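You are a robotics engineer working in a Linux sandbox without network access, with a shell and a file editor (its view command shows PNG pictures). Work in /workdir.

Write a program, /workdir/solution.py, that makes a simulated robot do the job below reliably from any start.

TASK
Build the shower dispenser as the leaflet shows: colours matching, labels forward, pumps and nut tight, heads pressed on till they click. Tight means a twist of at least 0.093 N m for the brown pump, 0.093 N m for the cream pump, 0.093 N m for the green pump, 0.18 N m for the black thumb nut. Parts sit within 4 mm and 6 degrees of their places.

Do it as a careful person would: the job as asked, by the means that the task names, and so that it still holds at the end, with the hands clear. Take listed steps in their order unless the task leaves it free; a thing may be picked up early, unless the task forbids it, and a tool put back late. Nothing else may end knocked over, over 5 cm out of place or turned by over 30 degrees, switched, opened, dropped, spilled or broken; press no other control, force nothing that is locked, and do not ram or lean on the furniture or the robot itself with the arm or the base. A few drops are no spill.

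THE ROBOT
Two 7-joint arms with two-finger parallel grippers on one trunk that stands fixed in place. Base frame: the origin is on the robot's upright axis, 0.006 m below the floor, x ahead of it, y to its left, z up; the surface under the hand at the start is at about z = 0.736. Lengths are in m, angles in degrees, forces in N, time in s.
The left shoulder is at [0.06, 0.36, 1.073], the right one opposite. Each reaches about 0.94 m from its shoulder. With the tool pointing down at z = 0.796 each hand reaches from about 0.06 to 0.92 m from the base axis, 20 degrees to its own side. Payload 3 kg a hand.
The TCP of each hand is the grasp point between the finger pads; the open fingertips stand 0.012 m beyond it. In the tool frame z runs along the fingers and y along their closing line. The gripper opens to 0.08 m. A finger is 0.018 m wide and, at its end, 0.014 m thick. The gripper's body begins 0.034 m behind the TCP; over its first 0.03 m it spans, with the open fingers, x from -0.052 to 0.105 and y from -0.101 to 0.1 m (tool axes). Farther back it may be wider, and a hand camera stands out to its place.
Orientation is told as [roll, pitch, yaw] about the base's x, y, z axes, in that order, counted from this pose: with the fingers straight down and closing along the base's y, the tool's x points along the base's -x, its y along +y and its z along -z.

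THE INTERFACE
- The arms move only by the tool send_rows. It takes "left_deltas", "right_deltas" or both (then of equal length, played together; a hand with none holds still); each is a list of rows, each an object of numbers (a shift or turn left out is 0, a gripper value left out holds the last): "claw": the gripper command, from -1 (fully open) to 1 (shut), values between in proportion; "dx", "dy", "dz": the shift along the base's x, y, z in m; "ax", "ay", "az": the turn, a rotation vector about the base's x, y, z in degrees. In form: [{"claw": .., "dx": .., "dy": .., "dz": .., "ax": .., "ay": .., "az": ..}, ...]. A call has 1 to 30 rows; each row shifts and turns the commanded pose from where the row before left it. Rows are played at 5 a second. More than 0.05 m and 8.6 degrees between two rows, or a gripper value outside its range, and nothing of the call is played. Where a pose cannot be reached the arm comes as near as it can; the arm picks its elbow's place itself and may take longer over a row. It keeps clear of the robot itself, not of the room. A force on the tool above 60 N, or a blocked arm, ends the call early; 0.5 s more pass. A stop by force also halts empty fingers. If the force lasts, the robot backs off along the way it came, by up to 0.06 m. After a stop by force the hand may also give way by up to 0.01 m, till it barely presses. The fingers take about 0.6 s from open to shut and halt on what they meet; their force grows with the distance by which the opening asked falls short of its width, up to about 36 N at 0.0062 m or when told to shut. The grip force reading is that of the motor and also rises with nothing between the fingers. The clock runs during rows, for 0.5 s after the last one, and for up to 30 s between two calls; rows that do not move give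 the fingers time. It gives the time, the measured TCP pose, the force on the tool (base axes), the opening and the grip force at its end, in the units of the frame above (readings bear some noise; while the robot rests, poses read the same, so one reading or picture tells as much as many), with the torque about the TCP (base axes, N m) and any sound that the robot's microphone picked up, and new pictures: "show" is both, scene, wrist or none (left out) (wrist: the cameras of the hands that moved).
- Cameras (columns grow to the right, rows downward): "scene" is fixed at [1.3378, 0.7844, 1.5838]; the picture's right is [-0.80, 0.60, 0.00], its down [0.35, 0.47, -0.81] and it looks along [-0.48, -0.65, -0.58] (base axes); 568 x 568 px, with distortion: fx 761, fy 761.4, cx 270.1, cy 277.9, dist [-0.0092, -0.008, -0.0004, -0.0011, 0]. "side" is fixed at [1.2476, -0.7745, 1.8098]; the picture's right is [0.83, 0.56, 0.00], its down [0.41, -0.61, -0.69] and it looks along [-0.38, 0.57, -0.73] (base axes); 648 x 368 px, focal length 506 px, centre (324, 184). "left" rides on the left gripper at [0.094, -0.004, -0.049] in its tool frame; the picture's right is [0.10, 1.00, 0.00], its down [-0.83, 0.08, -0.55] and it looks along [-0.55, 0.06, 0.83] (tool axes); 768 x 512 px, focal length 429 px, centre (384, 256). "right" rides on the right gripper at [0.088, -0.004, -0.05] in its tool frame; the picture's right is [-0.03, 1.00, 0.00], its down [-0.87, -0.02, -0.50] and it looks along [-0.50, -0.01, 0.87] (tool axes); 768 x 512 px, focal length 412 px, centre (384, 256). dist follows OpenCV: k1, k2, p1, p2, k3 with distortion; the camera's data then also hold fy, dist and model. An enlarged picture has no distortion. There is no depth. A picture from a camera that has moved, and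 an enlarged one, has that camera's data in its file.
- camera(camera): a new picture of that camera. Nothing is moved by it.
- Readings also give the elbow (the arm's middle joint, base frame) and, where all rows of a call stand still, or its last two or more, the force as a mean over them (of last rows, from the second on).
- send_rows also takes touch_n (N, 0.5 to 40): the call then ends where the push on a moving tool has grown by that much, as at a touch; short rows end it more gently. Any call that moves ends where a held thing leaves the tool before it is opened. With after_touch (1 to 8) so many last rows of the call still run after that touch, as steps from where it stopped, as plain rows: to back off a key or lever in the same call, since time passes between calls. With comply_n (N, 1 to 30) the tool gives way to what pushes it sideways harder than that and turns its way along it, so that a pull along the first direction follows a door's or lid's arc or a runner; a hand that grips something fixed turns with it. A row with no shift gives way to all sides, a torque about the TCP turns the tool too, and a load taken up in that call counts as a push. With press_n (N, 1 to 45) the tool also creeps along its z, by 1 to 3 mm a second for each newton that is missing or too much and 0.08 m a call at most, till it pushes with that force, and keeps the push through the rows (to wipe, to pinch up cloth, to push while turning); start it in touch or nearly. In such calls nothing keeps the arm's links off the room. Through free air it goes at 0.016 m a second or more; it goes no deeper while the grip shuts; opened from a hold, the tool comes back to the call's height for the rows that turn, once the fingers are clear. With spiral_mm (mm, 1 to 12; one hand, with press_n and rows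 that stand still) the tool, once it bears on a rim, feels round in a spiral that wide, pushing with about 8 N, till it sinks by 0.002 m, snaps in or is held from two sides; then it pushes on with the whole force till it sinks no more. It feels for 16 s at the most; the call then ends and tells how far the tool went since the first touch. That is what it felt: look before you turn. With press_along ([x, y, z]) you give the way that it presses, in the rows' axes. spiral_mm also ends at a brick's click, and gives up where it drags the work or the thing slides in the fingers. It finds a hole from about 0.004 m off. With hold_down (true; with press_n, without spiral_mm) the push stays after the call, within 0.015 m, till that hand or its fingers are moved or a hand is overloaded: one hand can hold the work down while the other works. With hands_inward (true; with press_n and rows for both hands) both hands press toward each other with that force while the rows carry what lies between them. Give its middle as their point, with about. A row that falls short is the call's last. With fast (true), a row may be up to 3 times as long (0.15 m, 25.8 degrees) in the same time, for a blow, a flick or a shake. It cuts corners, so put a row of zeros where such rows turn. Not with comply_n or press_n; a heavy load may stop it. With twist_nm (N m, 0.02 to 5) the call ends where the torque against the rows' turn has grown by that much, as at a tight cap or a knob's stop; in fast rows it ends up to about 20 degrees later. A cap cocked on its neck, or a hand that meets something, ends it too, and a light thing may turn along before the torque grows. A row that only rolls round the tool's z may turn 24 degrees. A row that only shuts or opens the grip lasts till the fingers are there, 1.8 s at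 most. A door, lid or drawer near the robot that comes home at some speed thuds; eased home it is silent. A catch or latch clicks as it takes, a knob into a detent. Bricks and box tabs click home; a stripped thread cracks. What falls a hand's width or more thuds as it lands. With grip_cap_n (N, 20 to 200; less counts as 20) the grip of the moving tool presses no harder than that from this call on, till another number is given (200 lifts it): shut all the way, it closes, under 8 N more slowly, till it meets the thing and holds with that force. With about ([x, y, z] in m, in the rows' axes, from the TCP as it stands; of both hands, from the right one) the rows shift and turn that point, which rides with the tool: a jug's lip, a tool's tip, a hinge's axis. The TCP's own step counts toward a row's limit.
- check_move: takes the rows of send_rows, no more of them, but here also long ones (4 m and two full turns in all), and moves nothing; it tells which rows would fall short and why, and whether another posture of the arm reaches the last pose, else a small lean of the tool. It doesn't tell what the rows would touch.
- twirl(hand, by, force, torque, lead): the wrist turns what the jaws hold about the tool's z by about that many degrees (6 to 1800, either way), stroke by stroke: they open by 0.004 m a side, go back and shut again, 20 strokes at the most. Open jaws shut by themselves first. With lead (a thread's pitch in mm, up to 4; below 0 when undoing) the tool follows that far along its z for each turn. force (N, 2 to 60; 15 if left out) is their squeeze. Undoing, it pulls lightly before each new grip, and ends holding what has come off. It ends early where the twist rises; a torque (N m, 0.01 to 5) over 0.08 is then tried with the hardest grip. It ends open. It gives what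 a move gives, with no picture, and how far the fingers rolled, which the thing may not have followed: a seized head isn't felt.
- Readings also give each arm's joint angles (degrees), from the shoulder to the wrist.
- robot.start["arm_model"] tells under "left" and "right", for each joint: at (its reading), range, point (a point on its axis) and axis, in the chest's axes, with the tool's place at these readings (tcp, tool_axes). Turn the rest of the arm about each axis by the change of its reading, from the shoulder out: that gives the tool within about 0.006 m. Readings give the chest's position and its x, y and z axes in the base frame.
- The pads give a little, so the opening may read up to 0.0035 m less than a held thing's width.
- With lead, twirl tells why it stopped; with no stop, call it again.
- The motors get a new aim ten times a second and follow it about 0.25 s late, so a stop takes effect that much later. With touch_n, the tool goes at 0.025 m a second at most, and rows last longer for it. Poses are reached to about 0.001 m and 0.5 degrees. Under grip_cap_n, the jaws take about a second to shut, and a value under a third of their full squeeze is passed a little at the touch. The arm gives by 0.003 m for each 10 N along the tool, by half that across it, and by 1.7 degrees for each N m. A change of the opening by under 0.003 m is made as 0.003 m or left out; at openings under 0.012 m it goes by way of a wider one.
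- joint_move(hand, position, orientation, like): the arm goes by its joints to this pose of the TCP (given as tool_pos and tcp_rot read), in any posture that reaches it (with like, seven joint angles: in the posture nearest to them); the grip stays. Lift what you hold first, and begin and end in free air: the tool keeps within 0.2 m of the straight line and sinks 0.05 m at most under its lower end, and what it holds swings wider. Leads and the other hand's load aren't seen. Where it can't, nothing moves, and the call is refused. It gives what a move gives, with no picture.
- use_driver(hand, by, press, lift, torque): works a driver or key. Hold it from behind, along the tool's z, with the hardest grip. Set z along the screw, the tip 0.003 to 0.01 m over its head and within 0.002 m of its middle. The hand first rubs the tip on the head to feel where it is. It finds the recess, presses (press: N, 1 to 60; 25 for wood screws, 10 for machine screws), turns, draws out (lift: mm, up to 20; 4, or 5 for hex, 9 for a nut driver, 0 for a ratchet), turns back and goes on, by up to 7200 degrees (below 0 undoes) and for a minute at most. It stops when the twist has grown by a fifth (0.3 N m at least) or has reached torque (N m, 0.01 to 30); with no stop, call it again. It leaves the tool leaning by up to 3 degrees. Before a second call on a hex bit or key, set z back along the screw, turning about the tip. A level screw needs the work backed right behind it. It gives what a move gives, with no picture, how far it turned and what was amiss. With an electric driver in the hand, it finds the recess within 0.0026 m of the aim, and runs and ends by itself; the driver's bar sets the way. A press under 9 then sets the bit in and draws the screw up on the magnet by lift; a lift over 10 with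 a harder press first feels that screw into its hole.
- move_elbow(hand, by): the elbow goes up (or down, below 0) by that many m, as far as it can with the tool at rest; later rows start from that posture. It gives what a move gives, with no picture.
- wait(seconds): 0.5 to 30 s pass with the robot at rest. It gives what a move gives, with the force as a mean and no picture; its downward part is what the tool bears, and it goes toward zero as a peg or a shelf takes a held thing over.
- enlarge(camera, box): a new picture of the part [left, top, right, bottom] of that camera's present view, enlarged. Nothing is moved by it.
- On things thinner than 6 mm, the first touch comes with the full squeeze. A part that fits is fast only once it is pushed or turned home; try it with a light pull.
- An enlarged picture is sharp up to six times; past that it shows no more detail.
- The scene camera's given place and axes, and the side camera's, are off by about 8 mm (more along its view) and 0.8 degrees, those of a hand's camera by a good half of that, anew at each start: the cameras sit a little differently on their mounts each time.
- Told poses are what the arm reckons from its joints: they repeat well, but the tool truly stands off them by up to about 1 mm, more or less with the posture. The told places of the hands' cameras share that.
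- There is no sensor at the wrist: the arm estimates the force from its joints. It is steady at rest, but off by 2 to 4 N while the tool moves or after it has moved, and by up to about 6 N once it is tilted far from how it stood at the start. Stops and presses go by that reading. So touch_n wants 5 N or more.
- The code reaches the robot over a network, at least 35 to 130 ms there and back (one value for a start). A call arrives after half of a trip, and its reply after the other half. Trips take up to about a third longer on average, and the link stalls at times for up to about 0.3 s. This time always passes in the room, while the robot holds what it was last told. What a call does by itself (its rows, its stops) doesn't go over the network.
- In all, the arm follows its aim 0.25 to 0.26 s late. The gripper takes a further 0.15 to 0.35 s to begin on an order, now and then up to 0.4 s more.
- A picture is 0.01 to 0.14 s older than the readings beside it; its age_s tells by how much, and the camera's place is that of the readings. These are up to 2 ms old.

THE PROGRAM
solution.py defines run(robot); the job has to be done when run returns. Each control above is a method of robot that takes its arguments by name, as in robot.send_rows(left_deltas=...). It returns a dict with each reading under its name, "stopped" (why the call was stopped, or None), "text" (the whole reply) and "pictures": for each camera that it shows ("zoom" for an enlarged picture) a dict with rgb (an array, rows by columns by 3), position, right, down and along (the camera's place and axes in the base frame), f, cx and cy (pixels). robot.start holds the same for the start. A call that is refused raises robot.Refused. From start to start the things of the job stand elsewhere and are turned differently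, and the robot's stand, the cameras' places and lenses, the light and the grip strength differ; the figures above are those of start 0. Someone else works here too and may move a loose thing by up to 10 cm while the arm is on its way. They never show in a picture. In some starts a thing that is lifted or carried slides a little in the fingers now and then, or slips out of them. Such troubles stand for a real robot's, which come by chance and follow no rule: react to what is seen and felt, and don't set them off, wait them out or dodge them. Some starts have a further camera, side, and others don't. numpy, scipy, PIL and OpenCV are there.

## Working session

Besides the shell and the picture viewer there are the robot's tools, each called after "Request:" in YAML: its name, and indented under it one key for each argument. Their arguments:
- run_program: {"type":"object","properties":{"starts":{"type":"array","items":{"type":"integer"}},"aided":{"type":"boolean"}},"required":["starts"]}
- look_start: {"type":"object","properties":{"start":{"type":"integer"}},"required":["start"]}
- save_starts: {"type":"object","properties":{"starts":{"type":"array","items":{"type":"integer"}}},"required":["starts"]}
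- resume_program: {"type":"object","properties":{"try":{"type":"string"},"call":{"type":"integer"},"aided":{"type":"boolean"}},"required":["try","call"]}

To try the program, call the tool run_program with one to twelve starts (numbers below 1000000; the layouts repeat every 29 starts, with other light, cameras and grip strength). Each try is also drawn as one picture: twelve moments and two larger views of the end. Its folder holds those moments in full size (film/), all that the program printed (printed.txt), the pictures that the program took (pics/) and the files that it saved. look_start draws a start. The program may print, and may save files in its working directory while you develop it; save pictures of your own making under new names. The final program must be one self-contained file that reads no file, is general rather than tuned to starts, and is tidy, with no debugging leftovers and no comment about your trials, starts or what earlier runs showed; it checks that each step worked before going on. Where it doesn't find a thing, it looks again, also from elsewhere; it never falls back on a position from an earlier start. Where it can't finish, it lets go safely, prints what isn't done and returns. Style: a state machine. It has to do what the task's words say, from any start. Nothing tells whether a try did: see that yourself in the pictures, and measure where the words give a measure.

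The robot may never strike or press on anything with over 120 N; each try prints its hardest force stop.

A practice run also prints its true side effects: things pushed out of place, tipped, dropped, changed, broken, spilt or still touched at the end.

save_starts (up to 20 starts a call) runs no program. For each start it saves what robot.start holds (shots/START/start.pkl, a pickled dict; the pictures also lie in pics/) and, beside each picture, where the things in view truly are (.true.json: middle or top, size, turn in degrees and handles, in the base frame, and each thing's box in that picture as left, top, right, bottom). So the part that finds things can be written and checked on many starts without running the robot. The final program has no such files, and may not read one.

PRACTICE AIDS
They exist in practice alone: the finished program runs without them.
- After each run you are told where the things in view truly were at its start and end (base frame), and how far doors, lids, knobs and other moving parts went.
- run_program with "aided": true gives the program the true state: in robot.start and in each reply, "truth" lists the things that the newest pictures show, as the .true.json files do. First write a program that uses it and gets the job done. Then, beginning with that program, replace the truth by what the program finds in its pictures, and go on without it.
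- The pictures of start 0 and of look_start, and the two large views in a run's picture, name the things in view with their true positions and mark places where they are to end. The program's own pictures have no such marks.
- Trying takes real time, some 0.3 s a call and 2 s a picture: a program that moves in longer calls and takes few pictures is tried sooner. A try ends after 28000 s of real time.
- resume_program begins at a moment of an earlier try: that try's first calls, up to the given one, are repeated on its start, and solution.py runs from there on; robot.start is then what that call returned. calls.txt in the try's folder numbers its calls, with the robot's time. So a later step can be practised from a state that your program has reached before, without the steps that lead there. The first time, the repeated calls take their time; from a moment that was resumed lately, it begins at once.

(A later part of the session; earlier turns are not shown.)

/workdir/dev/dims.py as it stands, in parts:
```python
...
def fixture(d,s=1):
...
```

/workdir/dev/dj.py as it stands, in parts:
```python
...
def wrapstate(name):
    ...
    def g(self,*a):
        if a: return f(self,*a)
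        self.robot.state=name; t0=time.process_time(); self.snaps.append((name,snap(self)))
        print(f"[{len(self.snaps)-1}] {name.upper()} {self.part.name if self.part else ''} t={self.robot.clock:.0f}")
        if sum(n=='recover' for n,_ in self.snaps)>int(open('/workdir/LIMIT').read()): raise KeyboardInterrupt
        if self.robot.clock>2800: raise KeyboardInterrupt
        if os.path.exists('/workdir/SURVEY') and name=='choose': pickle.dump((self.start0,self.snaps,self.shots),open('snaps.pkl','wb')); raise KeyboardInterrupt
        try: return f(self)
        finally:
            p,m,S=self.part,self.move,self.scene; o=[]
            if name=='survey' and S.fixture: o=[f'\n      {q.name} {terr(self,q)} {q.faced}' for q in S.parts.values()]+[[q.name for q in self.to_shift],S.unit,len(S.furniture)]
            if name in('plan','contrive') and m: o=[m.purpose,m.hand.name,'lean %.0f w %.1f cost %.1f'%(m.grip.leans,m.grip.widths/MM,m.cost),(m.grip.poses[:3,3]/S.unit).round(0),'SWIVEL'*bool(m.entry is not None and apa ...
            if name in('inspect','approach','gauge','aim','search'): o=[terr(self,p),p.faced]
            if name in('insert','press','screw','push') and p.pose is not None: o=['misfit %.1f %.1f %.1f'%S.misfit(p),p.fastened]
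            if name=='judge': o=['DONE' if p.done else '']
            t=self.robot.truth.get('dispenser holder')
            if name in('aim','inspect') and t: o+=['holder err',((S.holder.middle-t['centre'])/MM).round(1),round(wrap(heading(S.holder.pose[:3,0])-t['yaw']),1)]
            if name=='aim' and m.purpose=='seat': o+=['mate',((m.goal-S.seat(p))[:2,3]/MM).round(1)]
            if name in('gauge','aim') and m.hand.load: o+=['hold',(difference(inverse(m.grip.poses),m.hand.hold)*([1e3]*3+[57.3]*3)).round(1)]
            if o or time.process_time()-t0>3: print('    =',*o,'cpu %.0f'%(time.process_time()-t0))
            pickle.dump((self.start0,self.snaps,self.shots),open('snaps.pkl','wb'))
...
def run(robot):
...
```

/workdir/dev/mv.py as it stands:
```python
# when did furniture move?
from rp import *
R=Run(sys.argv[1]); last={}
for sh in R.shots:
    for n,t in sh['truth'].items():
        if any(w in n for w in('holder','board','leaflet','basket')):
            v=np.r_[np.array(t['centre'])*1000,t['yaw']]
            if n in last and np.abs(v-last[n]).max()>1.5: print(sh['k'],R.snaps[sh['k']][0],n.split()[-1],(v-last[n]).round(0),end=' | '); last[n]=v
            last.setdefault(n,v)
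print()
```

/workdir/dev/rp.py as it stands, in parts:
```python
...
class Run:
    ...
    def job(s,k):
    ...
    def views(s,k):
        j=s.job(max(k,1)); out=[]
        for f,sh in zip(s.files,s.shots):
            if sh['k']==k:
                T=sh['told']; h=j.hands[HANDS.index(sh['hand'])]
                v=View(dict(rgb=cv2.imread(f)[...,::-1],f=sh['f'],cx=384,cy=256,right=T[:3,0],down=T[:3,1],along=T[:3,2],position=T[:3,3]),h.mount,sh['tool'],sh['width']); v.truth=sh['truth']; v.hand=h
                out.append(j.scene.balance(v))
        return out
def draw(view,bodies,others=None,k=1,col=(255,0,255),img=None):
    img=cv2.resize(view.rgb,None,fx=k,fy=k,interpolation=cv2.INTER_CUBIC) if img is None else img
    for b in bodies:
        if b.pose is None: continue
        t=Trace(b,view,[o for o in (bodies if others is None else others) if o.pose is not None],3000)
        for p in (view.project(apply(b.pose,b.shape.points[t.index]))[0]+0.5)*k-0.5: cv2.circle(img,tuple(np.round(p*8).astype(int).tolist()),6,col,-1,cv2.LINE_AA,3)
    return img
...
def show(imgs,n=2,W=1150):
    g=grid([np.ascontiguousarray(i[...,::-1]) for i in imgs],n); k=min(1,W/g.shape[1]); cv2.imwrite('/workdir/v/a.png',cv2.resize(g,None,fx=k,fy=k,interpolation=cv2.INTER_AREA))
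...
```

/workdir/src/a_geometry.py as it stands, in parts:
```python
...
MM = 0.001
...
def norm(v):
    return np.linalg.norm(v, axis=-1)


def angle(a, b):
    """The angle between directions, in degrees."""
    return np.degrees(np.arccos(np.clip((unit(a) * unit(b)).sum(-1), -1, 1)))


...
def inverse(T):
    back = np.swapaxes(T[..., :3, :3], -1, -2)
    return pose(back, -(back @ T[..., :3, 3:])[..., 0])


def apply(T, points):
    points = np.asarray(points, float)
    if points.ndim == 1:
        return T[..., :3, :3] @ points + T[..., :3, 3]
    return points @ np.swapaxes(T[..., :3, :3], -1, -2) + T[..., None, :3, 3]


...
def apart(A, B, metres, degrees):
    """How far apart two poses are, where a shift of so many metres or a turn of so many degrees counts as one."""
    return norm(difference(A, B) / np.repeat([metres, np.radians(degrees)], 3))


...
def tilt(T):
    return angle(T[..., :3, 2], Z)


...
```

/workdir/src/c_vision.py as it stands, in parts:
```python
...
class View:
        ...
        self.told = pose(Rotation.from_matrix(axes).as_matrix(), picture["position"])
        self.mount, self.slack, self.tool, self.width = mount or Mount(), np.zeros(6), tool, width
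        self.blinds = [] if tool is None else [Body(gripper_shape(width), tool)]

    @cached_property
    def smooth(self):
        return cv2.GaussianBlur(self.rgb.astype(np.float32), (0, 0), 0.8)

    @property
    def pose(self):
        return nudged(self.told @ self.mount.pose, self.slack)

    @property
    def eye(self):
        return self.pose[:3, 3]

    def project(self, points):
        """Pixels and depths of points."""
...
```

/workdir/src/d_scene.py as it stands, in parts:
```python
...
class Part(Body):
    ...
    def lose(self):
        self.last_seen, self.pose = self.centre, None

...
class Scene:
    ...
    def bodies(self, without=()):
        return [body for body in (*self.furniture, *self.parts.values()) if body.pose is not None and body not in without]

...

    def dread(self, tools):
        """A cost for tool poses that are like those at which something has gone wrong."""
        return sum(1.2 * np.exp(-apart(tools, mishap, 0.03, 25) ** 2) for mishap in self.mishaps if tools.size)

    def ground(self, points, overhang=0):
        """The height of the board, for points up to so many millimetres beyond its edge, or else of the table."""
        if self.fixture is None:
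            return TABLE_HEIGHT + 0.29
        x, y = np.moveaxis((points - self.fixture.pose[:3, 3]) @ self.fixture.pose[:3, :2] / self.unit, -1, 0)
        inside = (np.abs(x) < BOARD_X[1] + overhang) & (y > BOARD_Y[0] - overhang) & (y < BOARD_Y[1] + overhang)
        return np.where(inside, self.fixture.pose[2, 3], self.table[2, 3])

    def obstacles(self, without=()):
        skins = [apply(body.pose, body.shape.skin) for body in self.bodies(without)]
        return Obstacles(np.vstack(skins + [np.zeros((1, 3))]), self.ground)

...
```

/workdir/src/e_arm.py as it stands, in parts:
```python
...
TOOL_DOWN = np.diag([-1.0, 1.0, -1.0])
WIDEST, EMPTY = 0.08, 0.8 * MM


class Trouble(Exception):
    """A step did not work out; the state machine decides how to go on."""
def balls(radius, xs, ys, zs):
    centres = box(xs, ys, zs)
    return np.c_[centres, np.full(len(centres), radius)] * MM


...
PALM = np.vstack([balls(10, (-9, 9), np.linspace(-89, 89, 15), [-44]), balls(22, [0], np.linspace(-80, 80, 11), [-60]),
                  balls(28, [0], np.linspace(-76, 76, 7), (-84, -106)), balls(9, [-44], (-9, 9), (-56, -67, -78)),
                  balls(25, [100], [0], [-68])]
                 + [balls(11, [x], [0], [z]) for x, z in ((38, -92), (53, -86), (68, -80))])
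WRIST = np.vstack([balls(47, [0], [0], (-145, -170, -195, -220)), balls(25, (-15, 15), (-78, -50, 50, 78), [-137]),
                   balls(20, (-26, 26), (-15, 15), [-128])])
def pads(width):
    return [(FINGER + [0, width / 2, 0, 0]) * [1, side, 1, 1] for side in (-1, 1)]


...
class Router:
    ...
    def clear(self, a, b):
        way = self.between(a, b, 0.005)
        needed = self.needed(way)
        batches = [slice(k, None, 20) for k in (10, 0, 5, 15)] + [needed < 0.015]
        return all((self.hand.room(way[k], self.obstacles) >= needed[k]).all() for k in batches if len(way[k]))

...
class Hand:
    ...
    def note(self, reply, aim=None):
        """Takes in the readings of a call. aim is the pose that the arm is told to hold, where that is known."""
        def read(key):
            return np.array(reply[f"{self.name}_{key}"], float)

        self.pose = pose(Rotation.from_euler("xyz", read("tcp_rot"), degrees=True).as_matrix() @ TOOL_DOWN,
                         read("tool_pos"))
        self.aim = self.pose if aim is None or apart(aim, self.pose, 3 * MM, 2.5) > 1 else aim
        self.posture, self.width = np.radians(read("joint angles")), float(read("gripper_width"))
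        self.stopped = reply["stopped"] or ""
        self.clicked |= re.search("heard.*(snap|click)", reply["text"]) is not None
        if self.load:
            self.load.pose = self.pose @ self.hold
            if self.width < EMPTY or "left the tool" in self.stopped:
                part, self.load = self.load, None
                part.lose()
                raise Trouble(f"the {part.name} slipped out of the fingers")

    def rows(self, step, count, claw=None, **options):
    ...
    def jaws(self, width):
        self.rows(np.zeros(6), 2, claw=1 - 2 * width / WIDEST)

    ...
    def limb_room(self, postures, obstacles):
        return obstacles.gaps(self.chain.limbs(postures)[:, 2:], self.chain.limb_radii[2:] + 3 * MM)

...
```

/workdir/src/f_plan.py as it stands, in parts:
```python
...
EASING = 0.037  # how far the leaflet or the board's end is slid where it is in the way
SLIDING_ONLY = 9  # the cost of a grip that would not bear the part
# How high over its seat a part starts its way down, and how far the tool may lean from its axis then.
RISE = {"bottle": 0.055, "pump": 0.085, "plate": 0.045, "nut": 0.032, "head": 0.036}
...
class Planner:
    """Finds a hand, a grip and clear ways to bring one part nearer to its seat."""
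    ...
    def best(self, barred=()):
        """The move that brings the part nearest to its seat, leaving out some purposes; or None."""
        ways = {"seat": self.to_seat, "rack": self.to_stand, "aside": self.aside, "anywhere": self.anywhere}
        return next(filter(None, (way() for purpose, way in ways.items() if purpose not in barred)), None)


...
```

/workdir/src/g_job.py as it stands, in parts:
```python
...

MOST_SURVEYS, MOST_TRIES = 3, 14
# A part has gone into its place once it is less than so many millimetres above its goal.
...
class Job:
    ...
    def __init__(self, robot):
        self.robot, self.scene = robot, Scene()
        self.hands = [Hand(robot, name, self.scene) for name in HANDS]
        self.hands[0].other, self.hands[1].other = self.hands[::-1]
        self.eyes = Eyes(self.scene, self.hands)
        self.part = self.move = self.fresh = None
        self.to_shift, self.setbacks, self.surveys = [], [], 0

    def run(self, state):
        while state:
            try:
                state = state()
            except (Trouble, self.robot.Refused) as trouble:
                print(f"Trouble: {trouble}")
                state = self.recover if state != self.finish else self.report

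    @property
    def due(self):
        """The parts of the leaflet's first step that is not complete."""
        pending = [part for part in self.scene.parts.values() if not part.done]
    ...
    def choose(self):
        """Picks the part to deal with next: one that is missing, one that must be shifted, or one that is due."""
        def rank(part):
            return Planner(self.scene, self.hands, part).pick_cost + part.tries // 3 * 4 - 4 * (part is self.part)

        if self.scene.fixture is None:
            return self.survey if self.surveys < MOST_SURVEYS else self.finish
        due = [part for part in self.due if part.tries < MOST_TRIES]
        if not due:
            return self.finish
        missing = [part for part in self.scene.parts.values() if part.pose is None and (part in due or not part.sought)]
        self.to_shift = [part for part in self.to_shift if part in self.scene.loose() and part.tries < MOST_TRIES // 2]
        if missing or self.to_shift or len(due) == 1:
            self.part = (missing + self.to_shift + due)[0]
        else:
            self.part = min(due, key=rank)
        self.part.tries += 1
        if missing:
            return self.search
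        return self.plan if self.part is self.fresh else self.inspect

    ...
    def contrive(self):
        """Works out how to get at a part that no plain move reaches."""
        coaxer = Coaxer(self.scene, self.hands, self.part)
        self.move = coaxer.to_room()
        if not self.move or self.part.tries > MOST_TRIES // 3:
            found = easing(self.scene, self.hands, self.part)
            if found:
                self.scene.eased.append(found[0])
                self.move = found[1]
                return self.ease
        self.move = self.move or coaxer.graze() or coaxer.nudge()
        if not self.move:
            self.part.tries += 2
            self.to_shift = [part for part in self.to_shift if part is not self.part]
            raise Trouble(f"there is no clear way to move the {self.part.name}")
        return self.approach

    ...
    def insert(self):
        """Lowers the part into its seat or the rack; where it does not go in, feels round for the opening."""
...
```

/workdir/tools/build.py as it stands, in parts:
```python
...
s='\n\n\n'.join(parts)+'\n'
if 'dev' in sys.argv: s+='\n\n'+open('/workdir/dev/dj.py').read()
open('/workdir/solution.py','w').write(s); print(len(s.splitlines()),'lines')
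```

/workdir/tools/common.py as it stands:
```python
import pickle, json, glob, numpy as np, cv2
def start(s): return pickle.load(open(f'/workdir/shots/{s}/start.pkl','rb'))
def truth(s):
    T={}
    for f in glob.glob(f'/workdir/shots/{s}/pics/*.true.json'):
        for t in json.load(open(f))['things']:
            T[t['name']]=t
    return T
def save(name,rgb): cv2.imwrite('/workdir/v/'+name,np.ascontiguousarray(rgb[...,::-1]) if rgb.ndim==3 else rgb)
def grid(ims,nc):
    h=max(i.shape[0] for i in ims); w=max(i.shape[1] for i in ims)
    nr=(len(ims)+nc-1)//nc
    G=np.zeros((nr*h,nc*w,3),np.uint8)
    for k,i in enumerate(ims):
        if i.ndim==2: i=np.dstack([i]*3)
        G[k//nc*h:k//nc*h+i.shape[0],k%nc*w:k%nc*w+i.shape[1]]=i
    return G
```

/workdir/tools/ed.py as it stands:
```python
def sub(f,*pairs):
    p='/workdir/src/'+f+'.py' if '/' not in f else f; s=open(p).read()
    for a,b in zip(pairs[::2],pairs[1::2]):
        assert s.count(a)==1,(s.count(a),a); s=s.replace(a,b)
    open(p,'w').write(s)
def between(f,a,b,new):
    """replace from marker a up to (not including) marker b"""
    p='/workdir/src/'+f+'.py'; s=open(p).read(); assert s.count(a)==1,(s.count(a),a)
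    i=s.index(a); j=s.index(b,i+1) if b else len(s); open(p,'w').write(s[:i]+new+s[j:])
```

```bash
cd /workdir; for r in "151 157" "161 164" "208 211" "232 235" "91 104"; do python tools/lg.py 034_start18 $r -v | cut -c1-170; done; cd dev; cat top.py; cat > /tmp/a.py <<'E'
import sys; sys.path.insert(0,'/workdir/dev')
from rp import *
R=Run('034_start18'); j=R.job(153); S=j.scene
P=Planner(S,j.hands,j.part); m=P.best(); print(m.way_in,m.opening,m.grip.leans,angle((j.part.pose@m.entry)[:3,2],-Z),tilt(j.part.pose),(j.part.pose@m.entry)[:3,2])
print(apply(inverse(S.fixture.pose),j.part.centre)/S.unit)
out=[]
for k in (151,154):
  vs=R.views(k); j=R.job(k+1)
  out+=[draw(v,j.scene.bodies()) for v in vs]
show(out)
E
OPENBLAS_NUM_THREADS=1 python /tmp/a.py
```

```text
151 INSPE bhe tilt 0.0/0 err [ 0.1 -0.3 -0.1] yaw -0.2
153 PLAN bhe seat left lean 10 w 25.7 cost 1.6 [ 0. -1. 14.]
154 #531 l  {w: 37.7} z 0.7768 F [0.1, -0.8, -0.3] w 36.6 g 0.1  |
154 APPRO bhe tilt 0.0/0 err [ 0.2 -0.2 -0.1] yaw -0.3 cpu 0
155 #533 l [-21.6, 31.4, -32.4] {touch_n: 7} z 0.7475 F [1.8, -0.6, -0.6] w 36.6 g 0.1 STOP row 11: touch |
155 Trouble: the fingers did not get the brown head
156 #534 l [20.0, -29.0, 29.9] {touch_n: 20} z 0.7783 F [-0.2, -2.0, 0.5] w 36.6 g 0.0  |
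161 PLAN bhe seat left lean 10 w 25.7 cost 2.8 [ 0. -1. 14.]
162 #540 l  {w: 37.7} z 0.7774 F [-0.7, 0.6, 0.1] w 36.6 g 0.1  |
162 APPRO bhe tilt 0.0/0 err [-0.2 0. -0.1] yaw -0.3 cpu 0
163 #542 l [-22.0, 31.3, -32.4] {touch_n: 7} z 0.7483 F [0.7, 1.0, -0.5] w 36.6 g 0.0 STOP row 11: touch |
163 Trouble: the fingers did not get the brown head
164 #543 l [19.8, -28.2, 29.2] {touch_n: 20} z 0.7772 F [-0.4, 0.4, 0.5] w 36.6 g 0.1  |
208 PLAN bhe seat left lean 10 w 25.7 cost 4.0 [ 0. -1. 14.]
209 #653 l  {w: 37.7} z 0.7771 F [0.0, -0.5, 0.2] w 37.5 g 0.0  |
209 APPRO bhe tilt 0.0/0 err [ 0.1 -0.1 -0.1] yaw -0.3 cpu 0
210 #655 l [-21.6, 31.7, -32.4] {touch_n: 7} z 0.7487 F [2.3, -0.9, 0.2] w 37.5 g 0.1 STOP row 11: touch |
210 Trouble: the fingers did not get the brown head
211 #656 l [19.4, -28.3, 29.0] {touch_n: 20} z 0.7780 F [-1.6, -1.1, -1.3] w 37.5 g 0.0  |
232 PLAN bhe seat left lean 10 w 25.7 cost 7.6 [ 0. -1. 14.]
233 #680 l  {w: 37.7} z 0.7772 F [1.6, -0.6, -0.4] w 37.5 g 0.0  |
233 APPRO bhe tilt 0.0/0 err [-0.1 0.2 -0.1] yaw -0.3 cpu 0
234 #682 l [-21.8, 31.9, -32.4] {touch_n: 7} z 0.7469 F [4.8, -4.2, 1.6] w 37.5 g 0.2  |
234 #683 l  {w: 0.0} z 0.7468 F [6.2, -4.2, 2.1] w 24.6 g 36.5  |
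234 #684 l [5.2, 3.0, 10.0] {touch_n: 15} z 0.7549 F [0.3, -0.4, -1.2] w 24.6 g 36.6  |
234 #685 l [20.8, 12.0, 40.0] {touch_n: 15} z 0.7952 F [0.1, -1.4, -1.0] w 24.6 g 36.8  |
235 GAUGE bhe tilt 0.2/1 err [-0.2 0.1 0.2] yaw 0.0 hold [ 1. 0.3 2.3 -0.2 -0. 0.5]
91 INSPE bpu tilt 86.8/87 err [0.2 0.2 0.5] yaw 177.8
93 PLAN bpu spot left lean 90 w 30.9 cost 5.6 [ 9. 16. 8.]
94 #313 l  {w: 42.9} z 0.7972 F [-2.3, -1.1, -2.1] w 43.7 g 0.1  |
94 APPRO bpu tilt 86.8/87 err [0.2 0.2 0.5] yaw 177.9 cpu 0
95 #315 l [20.4, -14.6, -43.2] {touch_n: 7} z 0.7547 F [-1.5, -1.6, -0.6] w 43.7 g 0.1  |
95 #316 l  {w: 0.0} z 0.7542 F [-0.5, 0.7, -3.1] w 0.0 g 25.7  |
95 #317 l  {w: 42.9} z 0.7542 F [-0.4, 0.9, -3.0] w 43.0 g 0.1  |
95 Trouble: the fingers did not get the brown pump
96 #318 l [-20.4, 14.6, 43.2] {touch_n: 20} z 0.7974 F [-1.5, -1.9, -3.3] w 43.0 g 0.0  |
98 INSPE bpu tilt 86.4/87 err [ 0. -0.3 -0.3] yaw 8.7
101 PLAN bpu rack left lean 90 w 18.0 cost 7.3 [-9. 16. 8.]
102 #324 l  {w: 30.0} z 0.8587 F [-0.6, -1.2, -3.1] w 29.9 g 0.0  |
102 #326 l  {w: 30.0} z 0.7964 F [-2.1, -2.6, -3.5] w 29.9 g 0.0  |
102 APPRO bpu tilt 86.4/87 err [ 0.9 -0.1 -0.3] yaw 9.9 cpu 0
103 #328 l [17.6, -18.6, -43.2] {touch_n: 7} z 0.7539 F [-0.8, -0.5, -3.4] w 29.9 g 0.1  |
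103 #329 l  {w: 0.0} z 0.7542 F [-0.8, -0.7, -2.9] w 17.3 g 36.9  |
103 #330 l [0.0, 0.0, 10.0] {touch_n: 15} z 0.7633 F [-0.3, -0.3, -2.9] w 17.3 g 36.9  |
103 #331 l [0.0, 0.0, 50.0] {touch_n: 15} z 0.8142 F [-3.5, 0.4, -2.3] w 17.3 g 36.8  |
104 GAUGE bpu tilt 88.4/89 err [ 1.3 -1.4 -0.5] yaw 1.5 hold [-0.2 -0.1 0.7 -0.9 -0.2 2. ]
from sv import *
COL={'brown':(40,70,130),'cream':(200,230,240),'green':(60,160,60),None:(150,150,150),'steel':(150,150,150),'black':(0,0,0)}
def scene_of(s):
    """offline scene with reference poses; furniture cached"""
    P,sc,ms,sl=pickle.load(open(f'/workdir/cache/fix{s}.pkl','rb'))
    S=Scene(); S.furnish(Body(None,P),sc); f=f'/workdir/cache/furn{s}.pkl'
    if not os.path.exists(f):
        S2,views,T,st=ready(s); lf,bk=find_leaflet(S2.table,views),find_basket(S2.table,views)
        for p in st['pictures'].values(): p['rgb']=np.zeros_like(p['rgb'])
        pickle.dump(([(b.shape.solids,b.pose) for b in (lf,bk) if b],st),open(f,'wb'))
    fs,st=pickle.load(open(f,'rb'))
    S.leaflet,S.basket,*_=[Body(Shape([c/MM for c in so],spacing=8,grain=5),p) for so,p in fs]+[None]
    for k,p in pickle.load(open(f'/workdir/cache/ref{s}.pkl','rb'))[0].items(): S.parts[k[0],k[1] or {'plate':'steel','nut':'black'}[k[0]]].pose=p
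    return S,st
def top(S,label,k=0.62):
    W,H=int(960*k),int(560*k); img=np.full((H,W,3),(150,190,215),np.uint8); B=inverse(S.fixture.pose)
    def px(p): q=apply(B,p)/MM; return np.stack([(q[...,0]+520)*k,(290-q[...,1])*k],-1).round().astype(np.int32)
    def dr(b,c,fill=True,sol=None):
        for so in sol or b.shape.solids:
            hull=cv2.convexHull(px(apply(b.pose,so)))
            if fill: cv2.fillConvexPoly(img,hull,c)
            cv2.polylines(img,[hull],True,(0,0,0) if fill else c,1)
    dr(S.fixture,(110,120,100),sol=S.fixture.shape.solids[:1])
    for b in S.furniture[1:]: dr(b,(220,220,220))
    for p in S.parts.values():
        if p.pose is None: continue
        dr(p,COL[p.colour]); t=tilt(p.pose)
        if p.kind=='plate': dr(p,(255,0,255),False,p.shape.solids[1:])
        if t>3 and not(p.kind=='pump' and t>75): cv2.putText(img,'%d'%t,tuple((px(p.centre)+[8,-8]).tolist()),0,0.4,(0,0,255),1)
    dr(S.fixture,(0,140,255),False,S.fixture.shape.solids[1:])
    for y,c in ((0.36,(255,0,0)),(-0.36,(0,0,255))): cv2.circle(img,tuple(px(np.array([0.06,y,0.75])).tolist()),int(800*k),c,1)
    cv2.putText(img,str(label),(5,20),0,0.7,(0,0,0),2); img[-1]=0; img[:,-1]=0
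    return img
if __name__=='__main__':
    cv2.imwrite('/workdir/v/a.png',grid([top(scene_of(s)[0],s) for s in map(int,sys.argv[1:])],3))
[[ 0.02175124 -0.03126134  0.03239772]] 0.037655593238994464 9.999999999999975 10.000000000001332 0.0 [-0.09917728  0.14253967 -0.98480775]
[291.6567017  -54.06745777   9.30000096]
```

View /workdir/v/a.png

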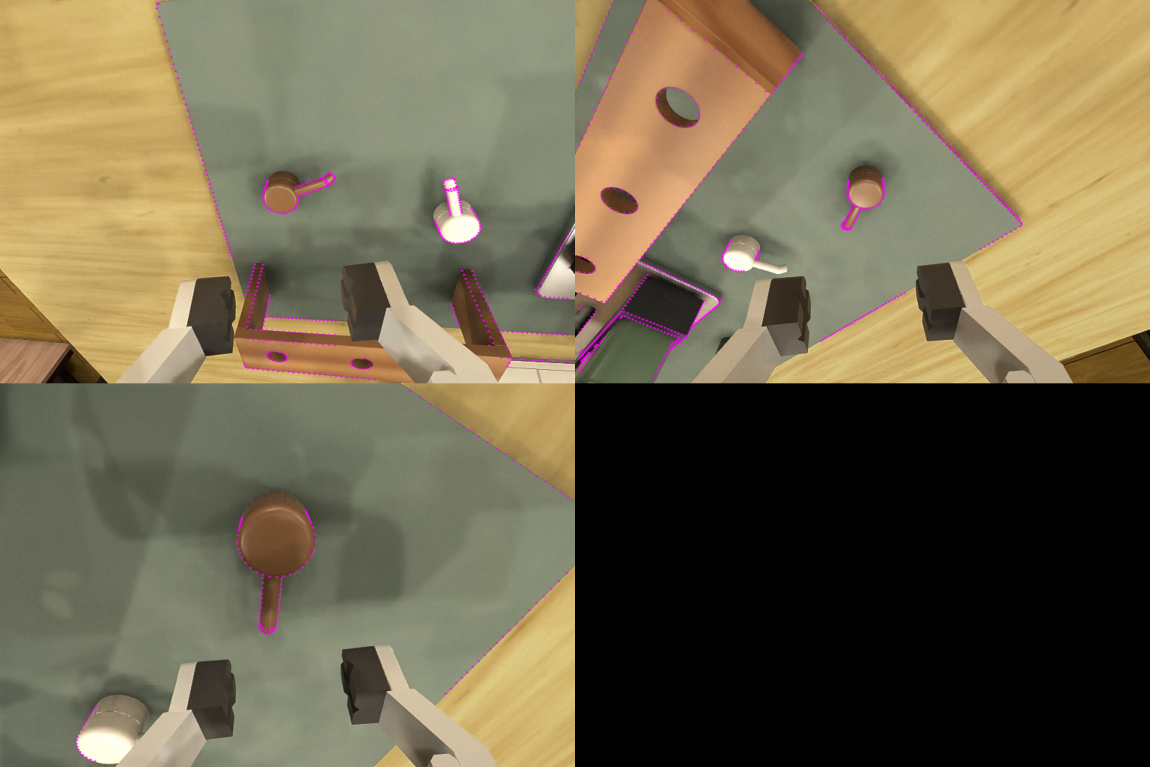

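```bash
cd /workdir/dev; cat > /tmp/a.py <<'E'
import sys; sys.path.insert(0,'/workdir/dev')
from rp import *
R=Run('034_start18')
for k in (156,164,211,219,227):
    j=R.job(k); S=j.scene; h=j.hands[0]; O=S.obstacles([j.part])
    loc=apply(inverse(h.pose),O.points)/MM
    for n,g in (('PALM',PALM),('WRIST',WRIST),('F',np.vstack(pads(h.width)))):
        d=norm(loc[:,None]-g[:,:3]/MM)-g[:,3]/MM; i,b=np.unravel_index(d.argmin(),d.shape)
        print(k,n,round(d.min(),1),'pt',loc[i].round(),'ball',(g[b]/MM).round(),'fix',(apply(inverse(S.fixture.pose),O.points[i])/S.unit).round(),end=' | ')
    print(h.limb_room(h.posture,O))
print(loc[(norm(loc[:,:2])<115)&(np.abs(loc[:,0])<60)&(loc[:,2]<-30)&(loc[:,2]>-100)][::40].round())
E
OPENBLAS_NUM_THREADS=1 python /tmp/a.py; python mv.py 034_start18
```

```text
156 PALM 3.1 pt [ 17. -99. -46.] ball [  9. -89. -44.  10.] fix [249.  28.  62.] | 156 WRIST 61.3 pt [  15. -101.  -54.] ball [  15.  -78. -137.   25.] fix [245.  28.  69.] | 156 F 4.2 pt [-8. 26. 16.] ball [-6. 26.  9.  3.] fix [297. -79.   0.] | [0.025]
164 PALM 3.1 pt [  14. -101.  -46.] ball [  9. -89. -44.  10.] fix [245.  28.  62.] | 164 WRIST 61.9 pt [  14. -102.  -53.] ball [  15.  -78. -137.   25.] fix [242.  28.  69.] | 164 F 5.0 pt [-8. 26. 17.] ball [-6. 26.  9.  3.] fix [297. -79.   0.] | [0.025]
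211 PALM 3.3 pt [ 17. -99. -45.] ball [  9. -89. -44.  10.] fix [249.  28.  62.] | 211 WRIST 62.2 pt [  15. -102.  -53.] ball [  15.  -78. -137.   25.] fix [245.  28.  69.] | 211 F 5.5 pt [-8. 30. 18.] ball [-6. 30.  9.  3.] fix [299. -83.   0.] | [0.025]
219 PALM 3.0 pt [  15. -100.  -45.] ball [  9. -89. -44.  10.] fix [245.  28.  62.] | 219 WRIST 62.8 pt [  14. -102.  -52.] ball [  15.  -78. -137.   25.] fix [242.  28.  69.] | 219 F 6.0 pt [-8. 22. 18.] ball [-6. 22.  9.  3.] fix [294. -76.   0.] | [0.025]
227 PALM 3.1 pt [  14. -101.  -46.] ball [  9. -89. -44.  10.] fix [245.  28.  62.] | 227 WRIST 61.3 pt [  14. -102.  -54.] ball [  15.  -78. -137.   25.] fix [242.  28.  69.] | 227 F 4.8 pt [ -7. -22.  17.] ball [ -6. -22.   9.   3.] fix [275. -41.   0.] | [0.025]
[[  -7. -114.  -50.]
 [   9. -105.  -54.]
 [  20. -108.  -53.]
 [  28. -105.  -44.]
 [  31.  -92.  -51.]
 [  41.  -98.  -49.]
 [  44.  -83.  -47.]
 [  54.  -89.  -39.]
 [  59.  -80.  -46.]]
```

```bash
cd /workdir/tools; cat > /tmp/e.py <<'E'
from ed import *
sub('e_arm','''                  balls(25, [100], [0], [-68])]''','''                  balls(7, (-10.5, 10.5), (-94.5, 94.5), (-42, -54)), balls(25, [100], [0], [-68])]''')
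between('d_scene','    def dread(','    def ground(','''    def dread(self, tools):
        """A cost for tool poses like those at which something has gone wrong; infinite where that was more than once."""
        count = sum(np.exp(-apart(tools, mishap, 0.03, 25) ** 2) for mishap in self.mishaps if tools.size)
        return np.where(count > 1.4, np.inf, 1.2 * count)

''')
sub('g_job','''            self.part.tries += 2
''','''            self.part.tries += 2
            self.scene.mishaps.clear()
''')
E
PYTHONPATH=. python /tmp/e.py; cd ..; grep -n 'dread\|mishaps' src/*.py; python tools/lg.py 034_start12 -q | cut -c1-200 | grep -v 'INSER\|SCREW' | tail -32
```

```text
src/d_scene.py:62:        self.random, self.mishaps, self.eased = np.random.default_rng(0), [], []
src/d_scene.py:116:    def dread(self, tools):
src/d_scene.py:118:        count = sum(np.exp(-apart(tools, mishap, 0.03, 25) ** 2) for mishap in self.mishaps if tools.size)
src/f_plan.py:206:        costs = np.maximum(costs, squeeze) + grips.costs + (angle(tools[:, :3, 2], -Z) / 70) ** 2 + self.scene.dread(tools)
src/f_plan.py:242:            total = total[keep] + tightness(room) + strain + self.scene.dread(tools[keep])
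src/f_plan.py:367:        costs, place = costs + self.scene.dread(tools), shift(rise * Z) @ place
src/f_plan.py:505:        grips = replace(grips, costs=grips.costs + 3 * self.scene.dread(self.place @ grips.poses))
src/g_job.py:283:            self.scene.mishaps.clear()
src/g_job.py:319:            if gone and not scene.dread(hand.pose) > 0.5:
src/g_job.py:320:                scene.mishaps.append(hand.pose)
src/g_job.py:328:        self.scene.mishaps.append(tool)
src/g_job.py:358:        self.scene.mishaps.append(tool)
src/g_job.py:405:            self.scene.mishaps.append(tool)
src/g_job.py:421:        scene.mishaps.append(tool)
43 PLAN cpu seat right lean 70 w 29.4 cost 3.8 [ 1. 5. 10.]
57 PLAN bpu rack left lean 70 w 29.4 cost 2.0 [ 0. 5. 10.]
68 PLAN bpu seat left lean 0 w 29.4 cost 0.8 [ 0. 0. 18.]
82 PLAN gpu spot left lean 100 w 3.8 cost 5.2 [ 0. 3. -39.]
93 PLAN gpu seat left lean 80 w 29.4 cost 3.3 [0. 5. 9.]
107 PLAN spl spot right lean 25 w 2.0 cost 1.9 [ 32. -22. 18.]
109 #365 r [0.0, 0.0, 50.0] {touch_n: 15} z 0.7777 F [0.4, -0.9, 0.3] w 0.0 g 45.2 STOP row 1: the held thing left the tool |
109 Trouble: the steel plate slipped out of the fingers
112 SEARC spl tilt 0.0/0 err [ 1.3 0.1 -0.5] yaw 0.2 cpu 2
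116 PLAN spl spot right lean 25 w 2.0 cost 1.9 [ 32. -22. 18.]
127 PLAN spl seat right lean 0 w 2.0 cost 1.3 [-31. -22. 18.]
140 PLAN bnu seat left lean 0 w 23.0 cost 1.4 [ 0. 0. 19.]
154 PLAN ghe seat left lean 0 w 23.9 cost 0.8 [ 0. 0. 16.]
161 #557 l [0.0, 0.0, -45.0] {touch_n: 22} z 0.8788 F [0.8, 1.8, 0.6] w 22.4 g 65.9 STOP row 5: touch | heard: snap
168 PLAN bhe spot left lean 20 w 50.6 cost 4.0 [ -2. -14. 17.]
179 PLAN bhe seat right lean 0 w 23.9 cost 0.8 [ 0. 0. 16.]
186 #631 r [0.0, 0.0, -45.0] {touch_n: 22} z 0.8787 F [-0.7, -1.1, -0.7] w 22.1 g 66.0 STOP row 5: touch | heard: snap
193 PLAN che spot left lean 20 w 50.6 cost 4.5 [ -2. -14. 17.]
199 #687 l [0.0, 0.0, -41.0] {touch_n: 6} z 0.7620 F [-2.3, 0.7, -0.2] w 35.9 g 0.1 STOP row 11: the held thing left the tool |
199 Trouble: the cream head slipped out of the fingers
202 SEARC che tilt 98.9/21 err [ 404.5 -940.9 -434.5] yaw 165.4 cpu 15
203 INSPE che LOST[0.397, 0.589, 1.182]
205 SEARC che tilt 124.1/38 err [ 255.6 -635.1 -167.4] yaw 142.4 cpu 14
206 INSPE che LOST[0.396, 0.589, 1.182]
208 #753 l joint   z 0.9597 F [-0.1, -1.5, -1.9] w 0.0 g 50.0 STOP stopped: the held thing left the tool | heard: thud
208 SEARC che LOST[0.81, 0.439, 0.743] cpu 13
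208 Trouble: the left arm was stopped: stopped (left hand): the held thing left the tool; the commanded pose is now the measured one
211 SEARC che tilt 0.0/0 err [-0.3 0. -0.6] yaw 0.4 cpu 2
215 PLAN che seat left lean 0 w 23.9 cost 0.6 [ 0. 0. 16.]
222 #791 l [0.0, 0.0, -45.0] {touch_n: 22} z 0.8776 F [-0.8, 0.1, 0.4] w 22.6 g 66.1 STOP row 5: touch | heard: snap
228 The dispenser is built.
228 END t=1765 real 2482
```

```bash
cd /workdir; python tools/lg.py 034_start12 191 212 -v | cut -c1-190; cd dev; cat > /tmp/a.py <<'E'
import sys; sys.path.insert(0,'/workdir/dev')
from rp import *
R=Run('034_start12'); out=[]
for k in (194,196,198,202,203):
  vs=R.views(k); j=R.job(k+1)
  out+=[draw(v,j.scene.bodies()) if k<200 else v.rgb for v in vs if v.hand.name=='left'][:1+(k==202)]
show(out[:6])
E
OPENBLAS_NUM_THREADS=1 python /tmp/a.py
```

```text
191 INSPE che tilt 0.0/0 err [0. 0.5 0.1] yaw -0.1
193 PLAN che spot left lean 20 w 50.6 cost 4.5 [ -2. -14. 17.]
194 #648 l  {w: 62.6} z 0.8039 F [-1.9, -0.3, -0.8] w 62.9 g 0.0  |
194 APPRO che tilt 0.0/0 err [0.3 0.9 0.1] yaw 0.3 cpu 0
195 #650 l [17.1, -2.6, -47.0] {touch_n: 7} z 0.7571 F [-2.6, 0.9, 1.4] w 62.9 g 0.0  |
195 #651 l  {w: 0.0} z 0.7571 F [-2.9, -0.3, -2.1] w 47.1 g 64.8  |
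195 #652 l [0.0, 0.0, 10.0] {touch_n: 15} z 0.7668 F [-3.0, 0.5, -3.7] w 46.8 g 64.7  |
195 #653 l [0.0, 0.0, 50.0] {touch_n: 15} z 0.8171 F [-1.2, 1.0, -1.6] w 46.8 g 64.8  |
196 GAUGE che tilt 0.1/0 err [ 0.2 -0.1 -0.1] yaw -0.0 hold [-0.1 0.5 -0.2 0.2 -0.1 0.1]
197 CARRY che cpu 17
198 AIM che tilt 2.1/6 err [-2.5 -0.7 -1.9] yaw 13.5 hold [ 1.4 2.6 1.7 -1.5 -0.3 -0.9]
199 #686 l [1.7, 0.5, 0.9]  z 0.8030 F [-1.0, 1.4, -1.4] w 44.7 g 59.4  |
199 #687 l [0.0, 0.0, -41.0] {touch_n: 6} z 0.7620 F [-2.3, 0.7, -0.2] w 35.9 g 0.1 STOP row 11: the held thing left the tool |
199 Trouble: the cream head slipped out of the fingers
200 #688 l [-1.7, -0.3, 40.3] {touch_n: 20} z 0.8025 F [-1.7, 1.3, -2.1] w 20.8 g 65.8  |
202 SEARC che tilt 98.9/21 err [ 404.5 -940.9 -434.5] yaw 165.4 cpu 15
203 INSPE che LOST[0.397, 0.589, 1.182]
205 SEARC che tilt 124.1/38 err [ 255.6 -635.1 -167.4] yaw 142.4 cpu 14
206 INSPE che LOST[0.396, 0.589, 1.182]
208 #753 l joint   z 0.9597 F [-0.1, -1.5, -1.9] w 0.0 g 50.0 STOP stopped: the held thing left the tool | heard: thud
208 SEARC che LOST[0.81, 0.439, 0.743] cpu 13
208 Trouble: the left arm was stopped: stopped (left hand): the held thing left the tool; the commanded pose is now the measured one
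211 SEARC che tilt 0.0/0 err [-0.3 0. -0.6] yaw 0.4 cpu 2
212 INSPE che tilt 0.0/0 err [-0.2 -0.1 -0.6] yaw 0.2
```

View /workdir/v/a.png

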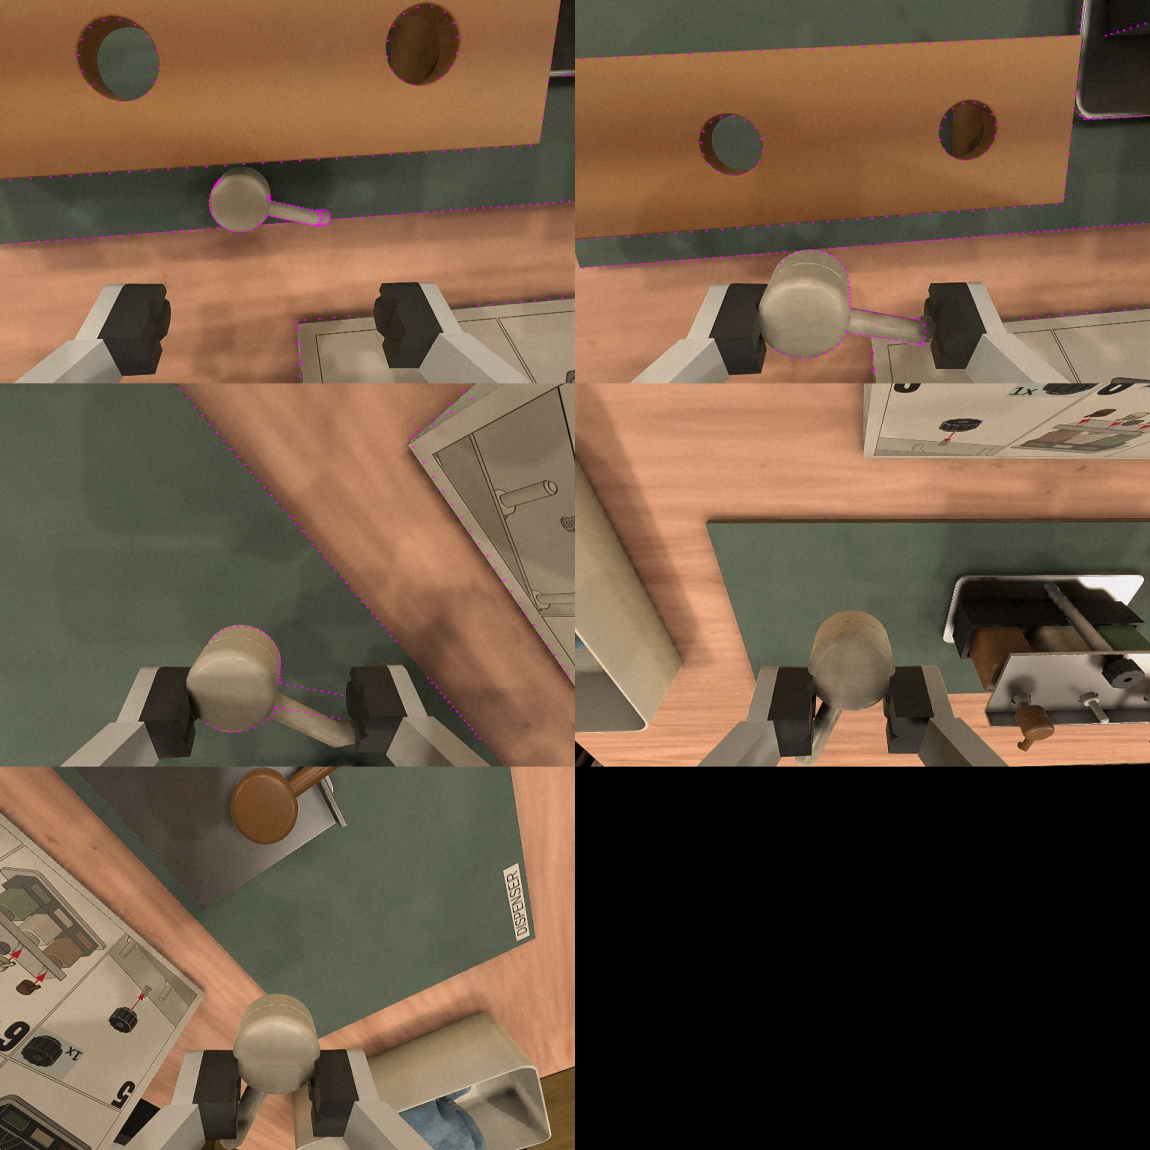

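```bash
cd /workdir/tools; cat > /tmp/e.py <<'E'
from ed import *
sub('e_arm','''            if self.width < EMPTY or "left the tool" in self.stopped:
                part, self.load = self.load, None
                part.lose()
                raise Trouble(f"the {part.name} slipped out of the fingers")
''','''            self.check_load()

    def check_load(self):
        """Raises if the load is gone. A load that has come loose may yet be caught by the closing fingers."""
        part = self.load
        if self.width < EMPTY:
            self.load = None
            part.lose()
            raise Trouble(f"the {part.name} slipped out of the fingers")
        if "left the tool" in self.stopped:
            self.jaws(0)
            self.grip = replace(self.grip, costs=SLIDING_ONLY)
            raise Trouble(f"the {part.name} has turned in the fingers")
''','''WIDEST, EMPTY = 0.08, 0.8 * MM
''','''WIDEST, EMPTY = 0.08, 0.8 * MM
SLIDING_ONLY = 9  # the cost of a grip that is not trusted to bear the part
''')
sub('f_plan','''SLIDING_ONLY = 9  # the cost of a grip that would not bear the part
''','')
between('g_job','    def run(self, state):','    @property\n    def due','''    def run(self, state):
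        """Goes from state to state. Whatever goes wrong in one, the hands are made safe first."""
        while state:
            try:
                state = state()
            except Exception as trouble:
                print(f"Trouble: {trouble}")
                self.troubles += 1
                state = self.recover if state != self.finish else self.report

''')
sub('g_job','self.to_shift, self.setbacks, self.surveys = [], [], 0','self.to_shift, self.setbacks = [], []\n        self.surveys = self.troubles = 0',
'MOST_SURVEYS, MOST_TRIES = 3, 14','MOST_SURVEYS, MOST_TRIES, MOST_TROUBLES = 3, 14, 80',
'        if not due:\n','        if not due or self.troubles > MOST_TROUBLES:\n')
sub('/workdir/dev/dj.py','''        try: return f(self)
''','''        try: return f(self)
        except (Trouble,self.robot.Refused): raise
        except Exception: print('Trouble: BUG',traceback.format_exc()); raise
''')
E
PYTHONPATH=. python /tmp/e.py; cd ..; grep -h "left the tool" runs/0[23]*/log.txt | sed 's/.*Tz//' | cut -c1-100
```

```text
 -0.24 w 0.0 g 36.8 STOP stopped: the held thing left the tool | 
 -0.2 w 0.0 g 29.1 STOP stopped: the held thing left the tool | heard: thud
 0.0 w 0.0 g 23.1 STOP stopped: the held thing left the tool | 
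 0.02 w 0.0 g 26.6 STOP row 1: the held thing left the tool | 
 -0.08 w 0.0 g 26.9 STOP row 4: the held thing left the tool | 
 -0.07 w 0.0 g 24.3 STOP stopped: the held thing left the tool | 
 -0.22 w 0.0 g 45.2 STOP row 1: the held thing left the tool | 
 0.24 w 35.9 g 0.1 STOP row 11: the held thing left the tool | 
 0.19 w 0.0 g 50.0 STOP stopped: the held thing left the tool | heard: thud
Trouble: the left arm was stopped: stopped (left hand): the held thing left the tool; the commanded 
 -0.26 w 0.0 g 26.4 STOP row 2: the held thing left the tool | hardest press of base, trunk or arm s
```

```bash
cd /workdir/dev; export OPENBLAS_NUM_THREADS=1; for r in $(ls ../runs | grep -E '^03[024]'); do echo -n "$r: "; python mv.py $r; done; python ../tools/lg.py 032_start16 78 90 -v | cut -c1-170
```

```text
030_start14: 
030_start28: 
030_start3: 
030_start7: 
032_start1: 141 inspect holder [3. 0. 0. 0.] | 141 inspect board [3. 0. 0. 0.] | 
032_start14: 
032_start15: 49 inspect leaflet [-3.  2.  0.  0.] | 
032_start16: 72 gauge leaflet [-3.  0.  0.  0.] | 89 inspect holder [ 0.  1.  0. -8.] | 123 inspect holder [ 1.  1.  0. -2.] | 151 inspect holder [-2. -1.  0.  1.] | 
032_start17: 
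032_start4: 
032_start8: 
032_start9: 
034_start12: 
034_start13: 54 inspect leaflet [-2.  0.  0.  0.] | 61 aim leaflet [-37.   3.   0.   2.] | 61 aim leaflet [-33.  -6.   1.  -2.] | 61 aim leaflet [ 4. -1. -1.  0.] | 64 screw leaflet [-7.  0.  0.  0.] | 
034_start18: 
034_start19: 
034_start5: 19 ease holder [-23.  -1.   0.  -3.] | 19 ease board [-23.   0.   0.  -3.] | 95 inspect holder [ 2. -1.  0. -2.] | 
034_start6: 6 ease holder [-20.   6.   0.   3.] | 6 ease board [-20.   8.   0.   3.] | 171 inspect holder [-2.  0.  0.  1.] | 
80 PLAN cpu seat right lean 0 w 29.2 cost 0.8 [ 0. 0. 18.]
81 #233 r  {w: 41.2} z 0.8784 F [-0.2, 0.2, -0.3] w 40.7 g 0.0  |
81 APPRO cpu tilt 0.6/0 err [0.4 0.9 1.2] yaw -155.8 cpu 0
82 #235 r [-0.0, -0.2, -50.0] {touch_n: 7} z 0.8288 F [-1.2, 0.4, 0.6] w 40.7 g 0.1  |
82 #236 r  {w: 0.0} z 0.8277 F [-1.3, -0.2, 0.6] w 28.1 g 37.8  |
82 #237 r [-0.0, 0.0, 10.0] {touch_n: 15} z 0.8384 F [-0.7, 0.0, -0.8] w 28.1 g 37.8  |
82 #238 r [-0.3, 0.3, 75.0] {touch_n: 15} z 0.9135 F [-1.6, 0.0, -1.1] w 28.1 g 38.0  |
83 GAUGE cpu tilt 0.2/0 err [-0.5 1.2 1.3] yaw -157.1 hold [ 0.4 0.3 -0.9 -0.4 0.1 1.4]
85 AIM cpu tilt 0.1/0 err [-0. 1.5 1.6] yaw -157.9 misfit 0.4 93.5 0.1 mate [0.5 0.9] hold [ 0.9 -0.4 -1.2 -0.5 0.2 2.6]
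86 #249 r [0.2, 1.4, -0.3]  z 0.9364 F [-1.7, 0.5, -1.2] w 28.1 g 37.8  |
86 #250 r [0.0, 0.0, -89.0] {touch_n: 6} z 0.8511 F [-1.5, 1.6, 1.2] w 28.1 g 38.2 STOP row 30: touch |
86 INSER cpu misfit 0.9 6.7 0.2 False pecks 1
87 #251 r  {w: 37.2} z 0.8511 F [-1.6, 0.6, 0.9] w 37.1 g 0.0  |
87 #252 r [-0.0, -0.0, 50.0] {touch_n: 15} z 0.9010 F [-1.2, 0.3, -0.9] w 37.1 g 0.0  |
88 #254 r  {w: 41.2} z 0.9026 F [-1.8, 0.8, 0.3] w 41.2 g 0.1  |
88 #256 r [-0.6, 0.1, -49.9] {touch_n: 7} z 0.8531 F [-0.6, 1.0, 0.2] w 41.2 g 0.1  |
88 #257 r twirl  {by: 1210.9469407348047, force: 20, torque: 0.08, lead: 3.0} z 0.8490 F [-0.9, 0.9, -1.2] w 44.7 g 0.0 STOP the twist at the wrist rose to the torque ask
88 #258 r   z 0.8490 F [-0.9, 0.8, -0.9] w 44.7 g 0.1  |
88 #259 r  {w: 0.0} z 0.8489 F [-1.1, 1.0, -0.9] w 28.1 g 38.3  |
88 #260 r [0.0, 0.0, -5.0]  z 0.8489 F [-4.6, -0.3, 9.3] w 28.1 g 38.1  |
88 #261 r  {twist_nm: 0.17} z 0.8489 F [-1.2, 0.9, -0.1] w 28.1 g 37.4 STOP row 7: the torque grew by the amount asked |
88 #262 r  {w: 41.2} z 0.8489 F [-1.1, 0.8, -0.5] w 41.2 g 0.1  |
88 #263 r  {w: 41.2} z 0.8489 F [-1.0, 0.8, -0.4] w 41.2 g 0.0  |
88 #264 r [0.0, 0.0, 50.0] {touch_n: 15} z 0.8984 F [-0.8, 0.8, -1.2] w 41.2 g 0.1  |
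88 SCREW cpu misfit 0.9 2.4 0.0 cpu 0
89 INSPE cpu tilt 3.4/0 err [ 2.8 -0.1 2.2] yaw -162.1 misfit 2.3 1.6 3.4
90 JUDGE cpu DONE
```

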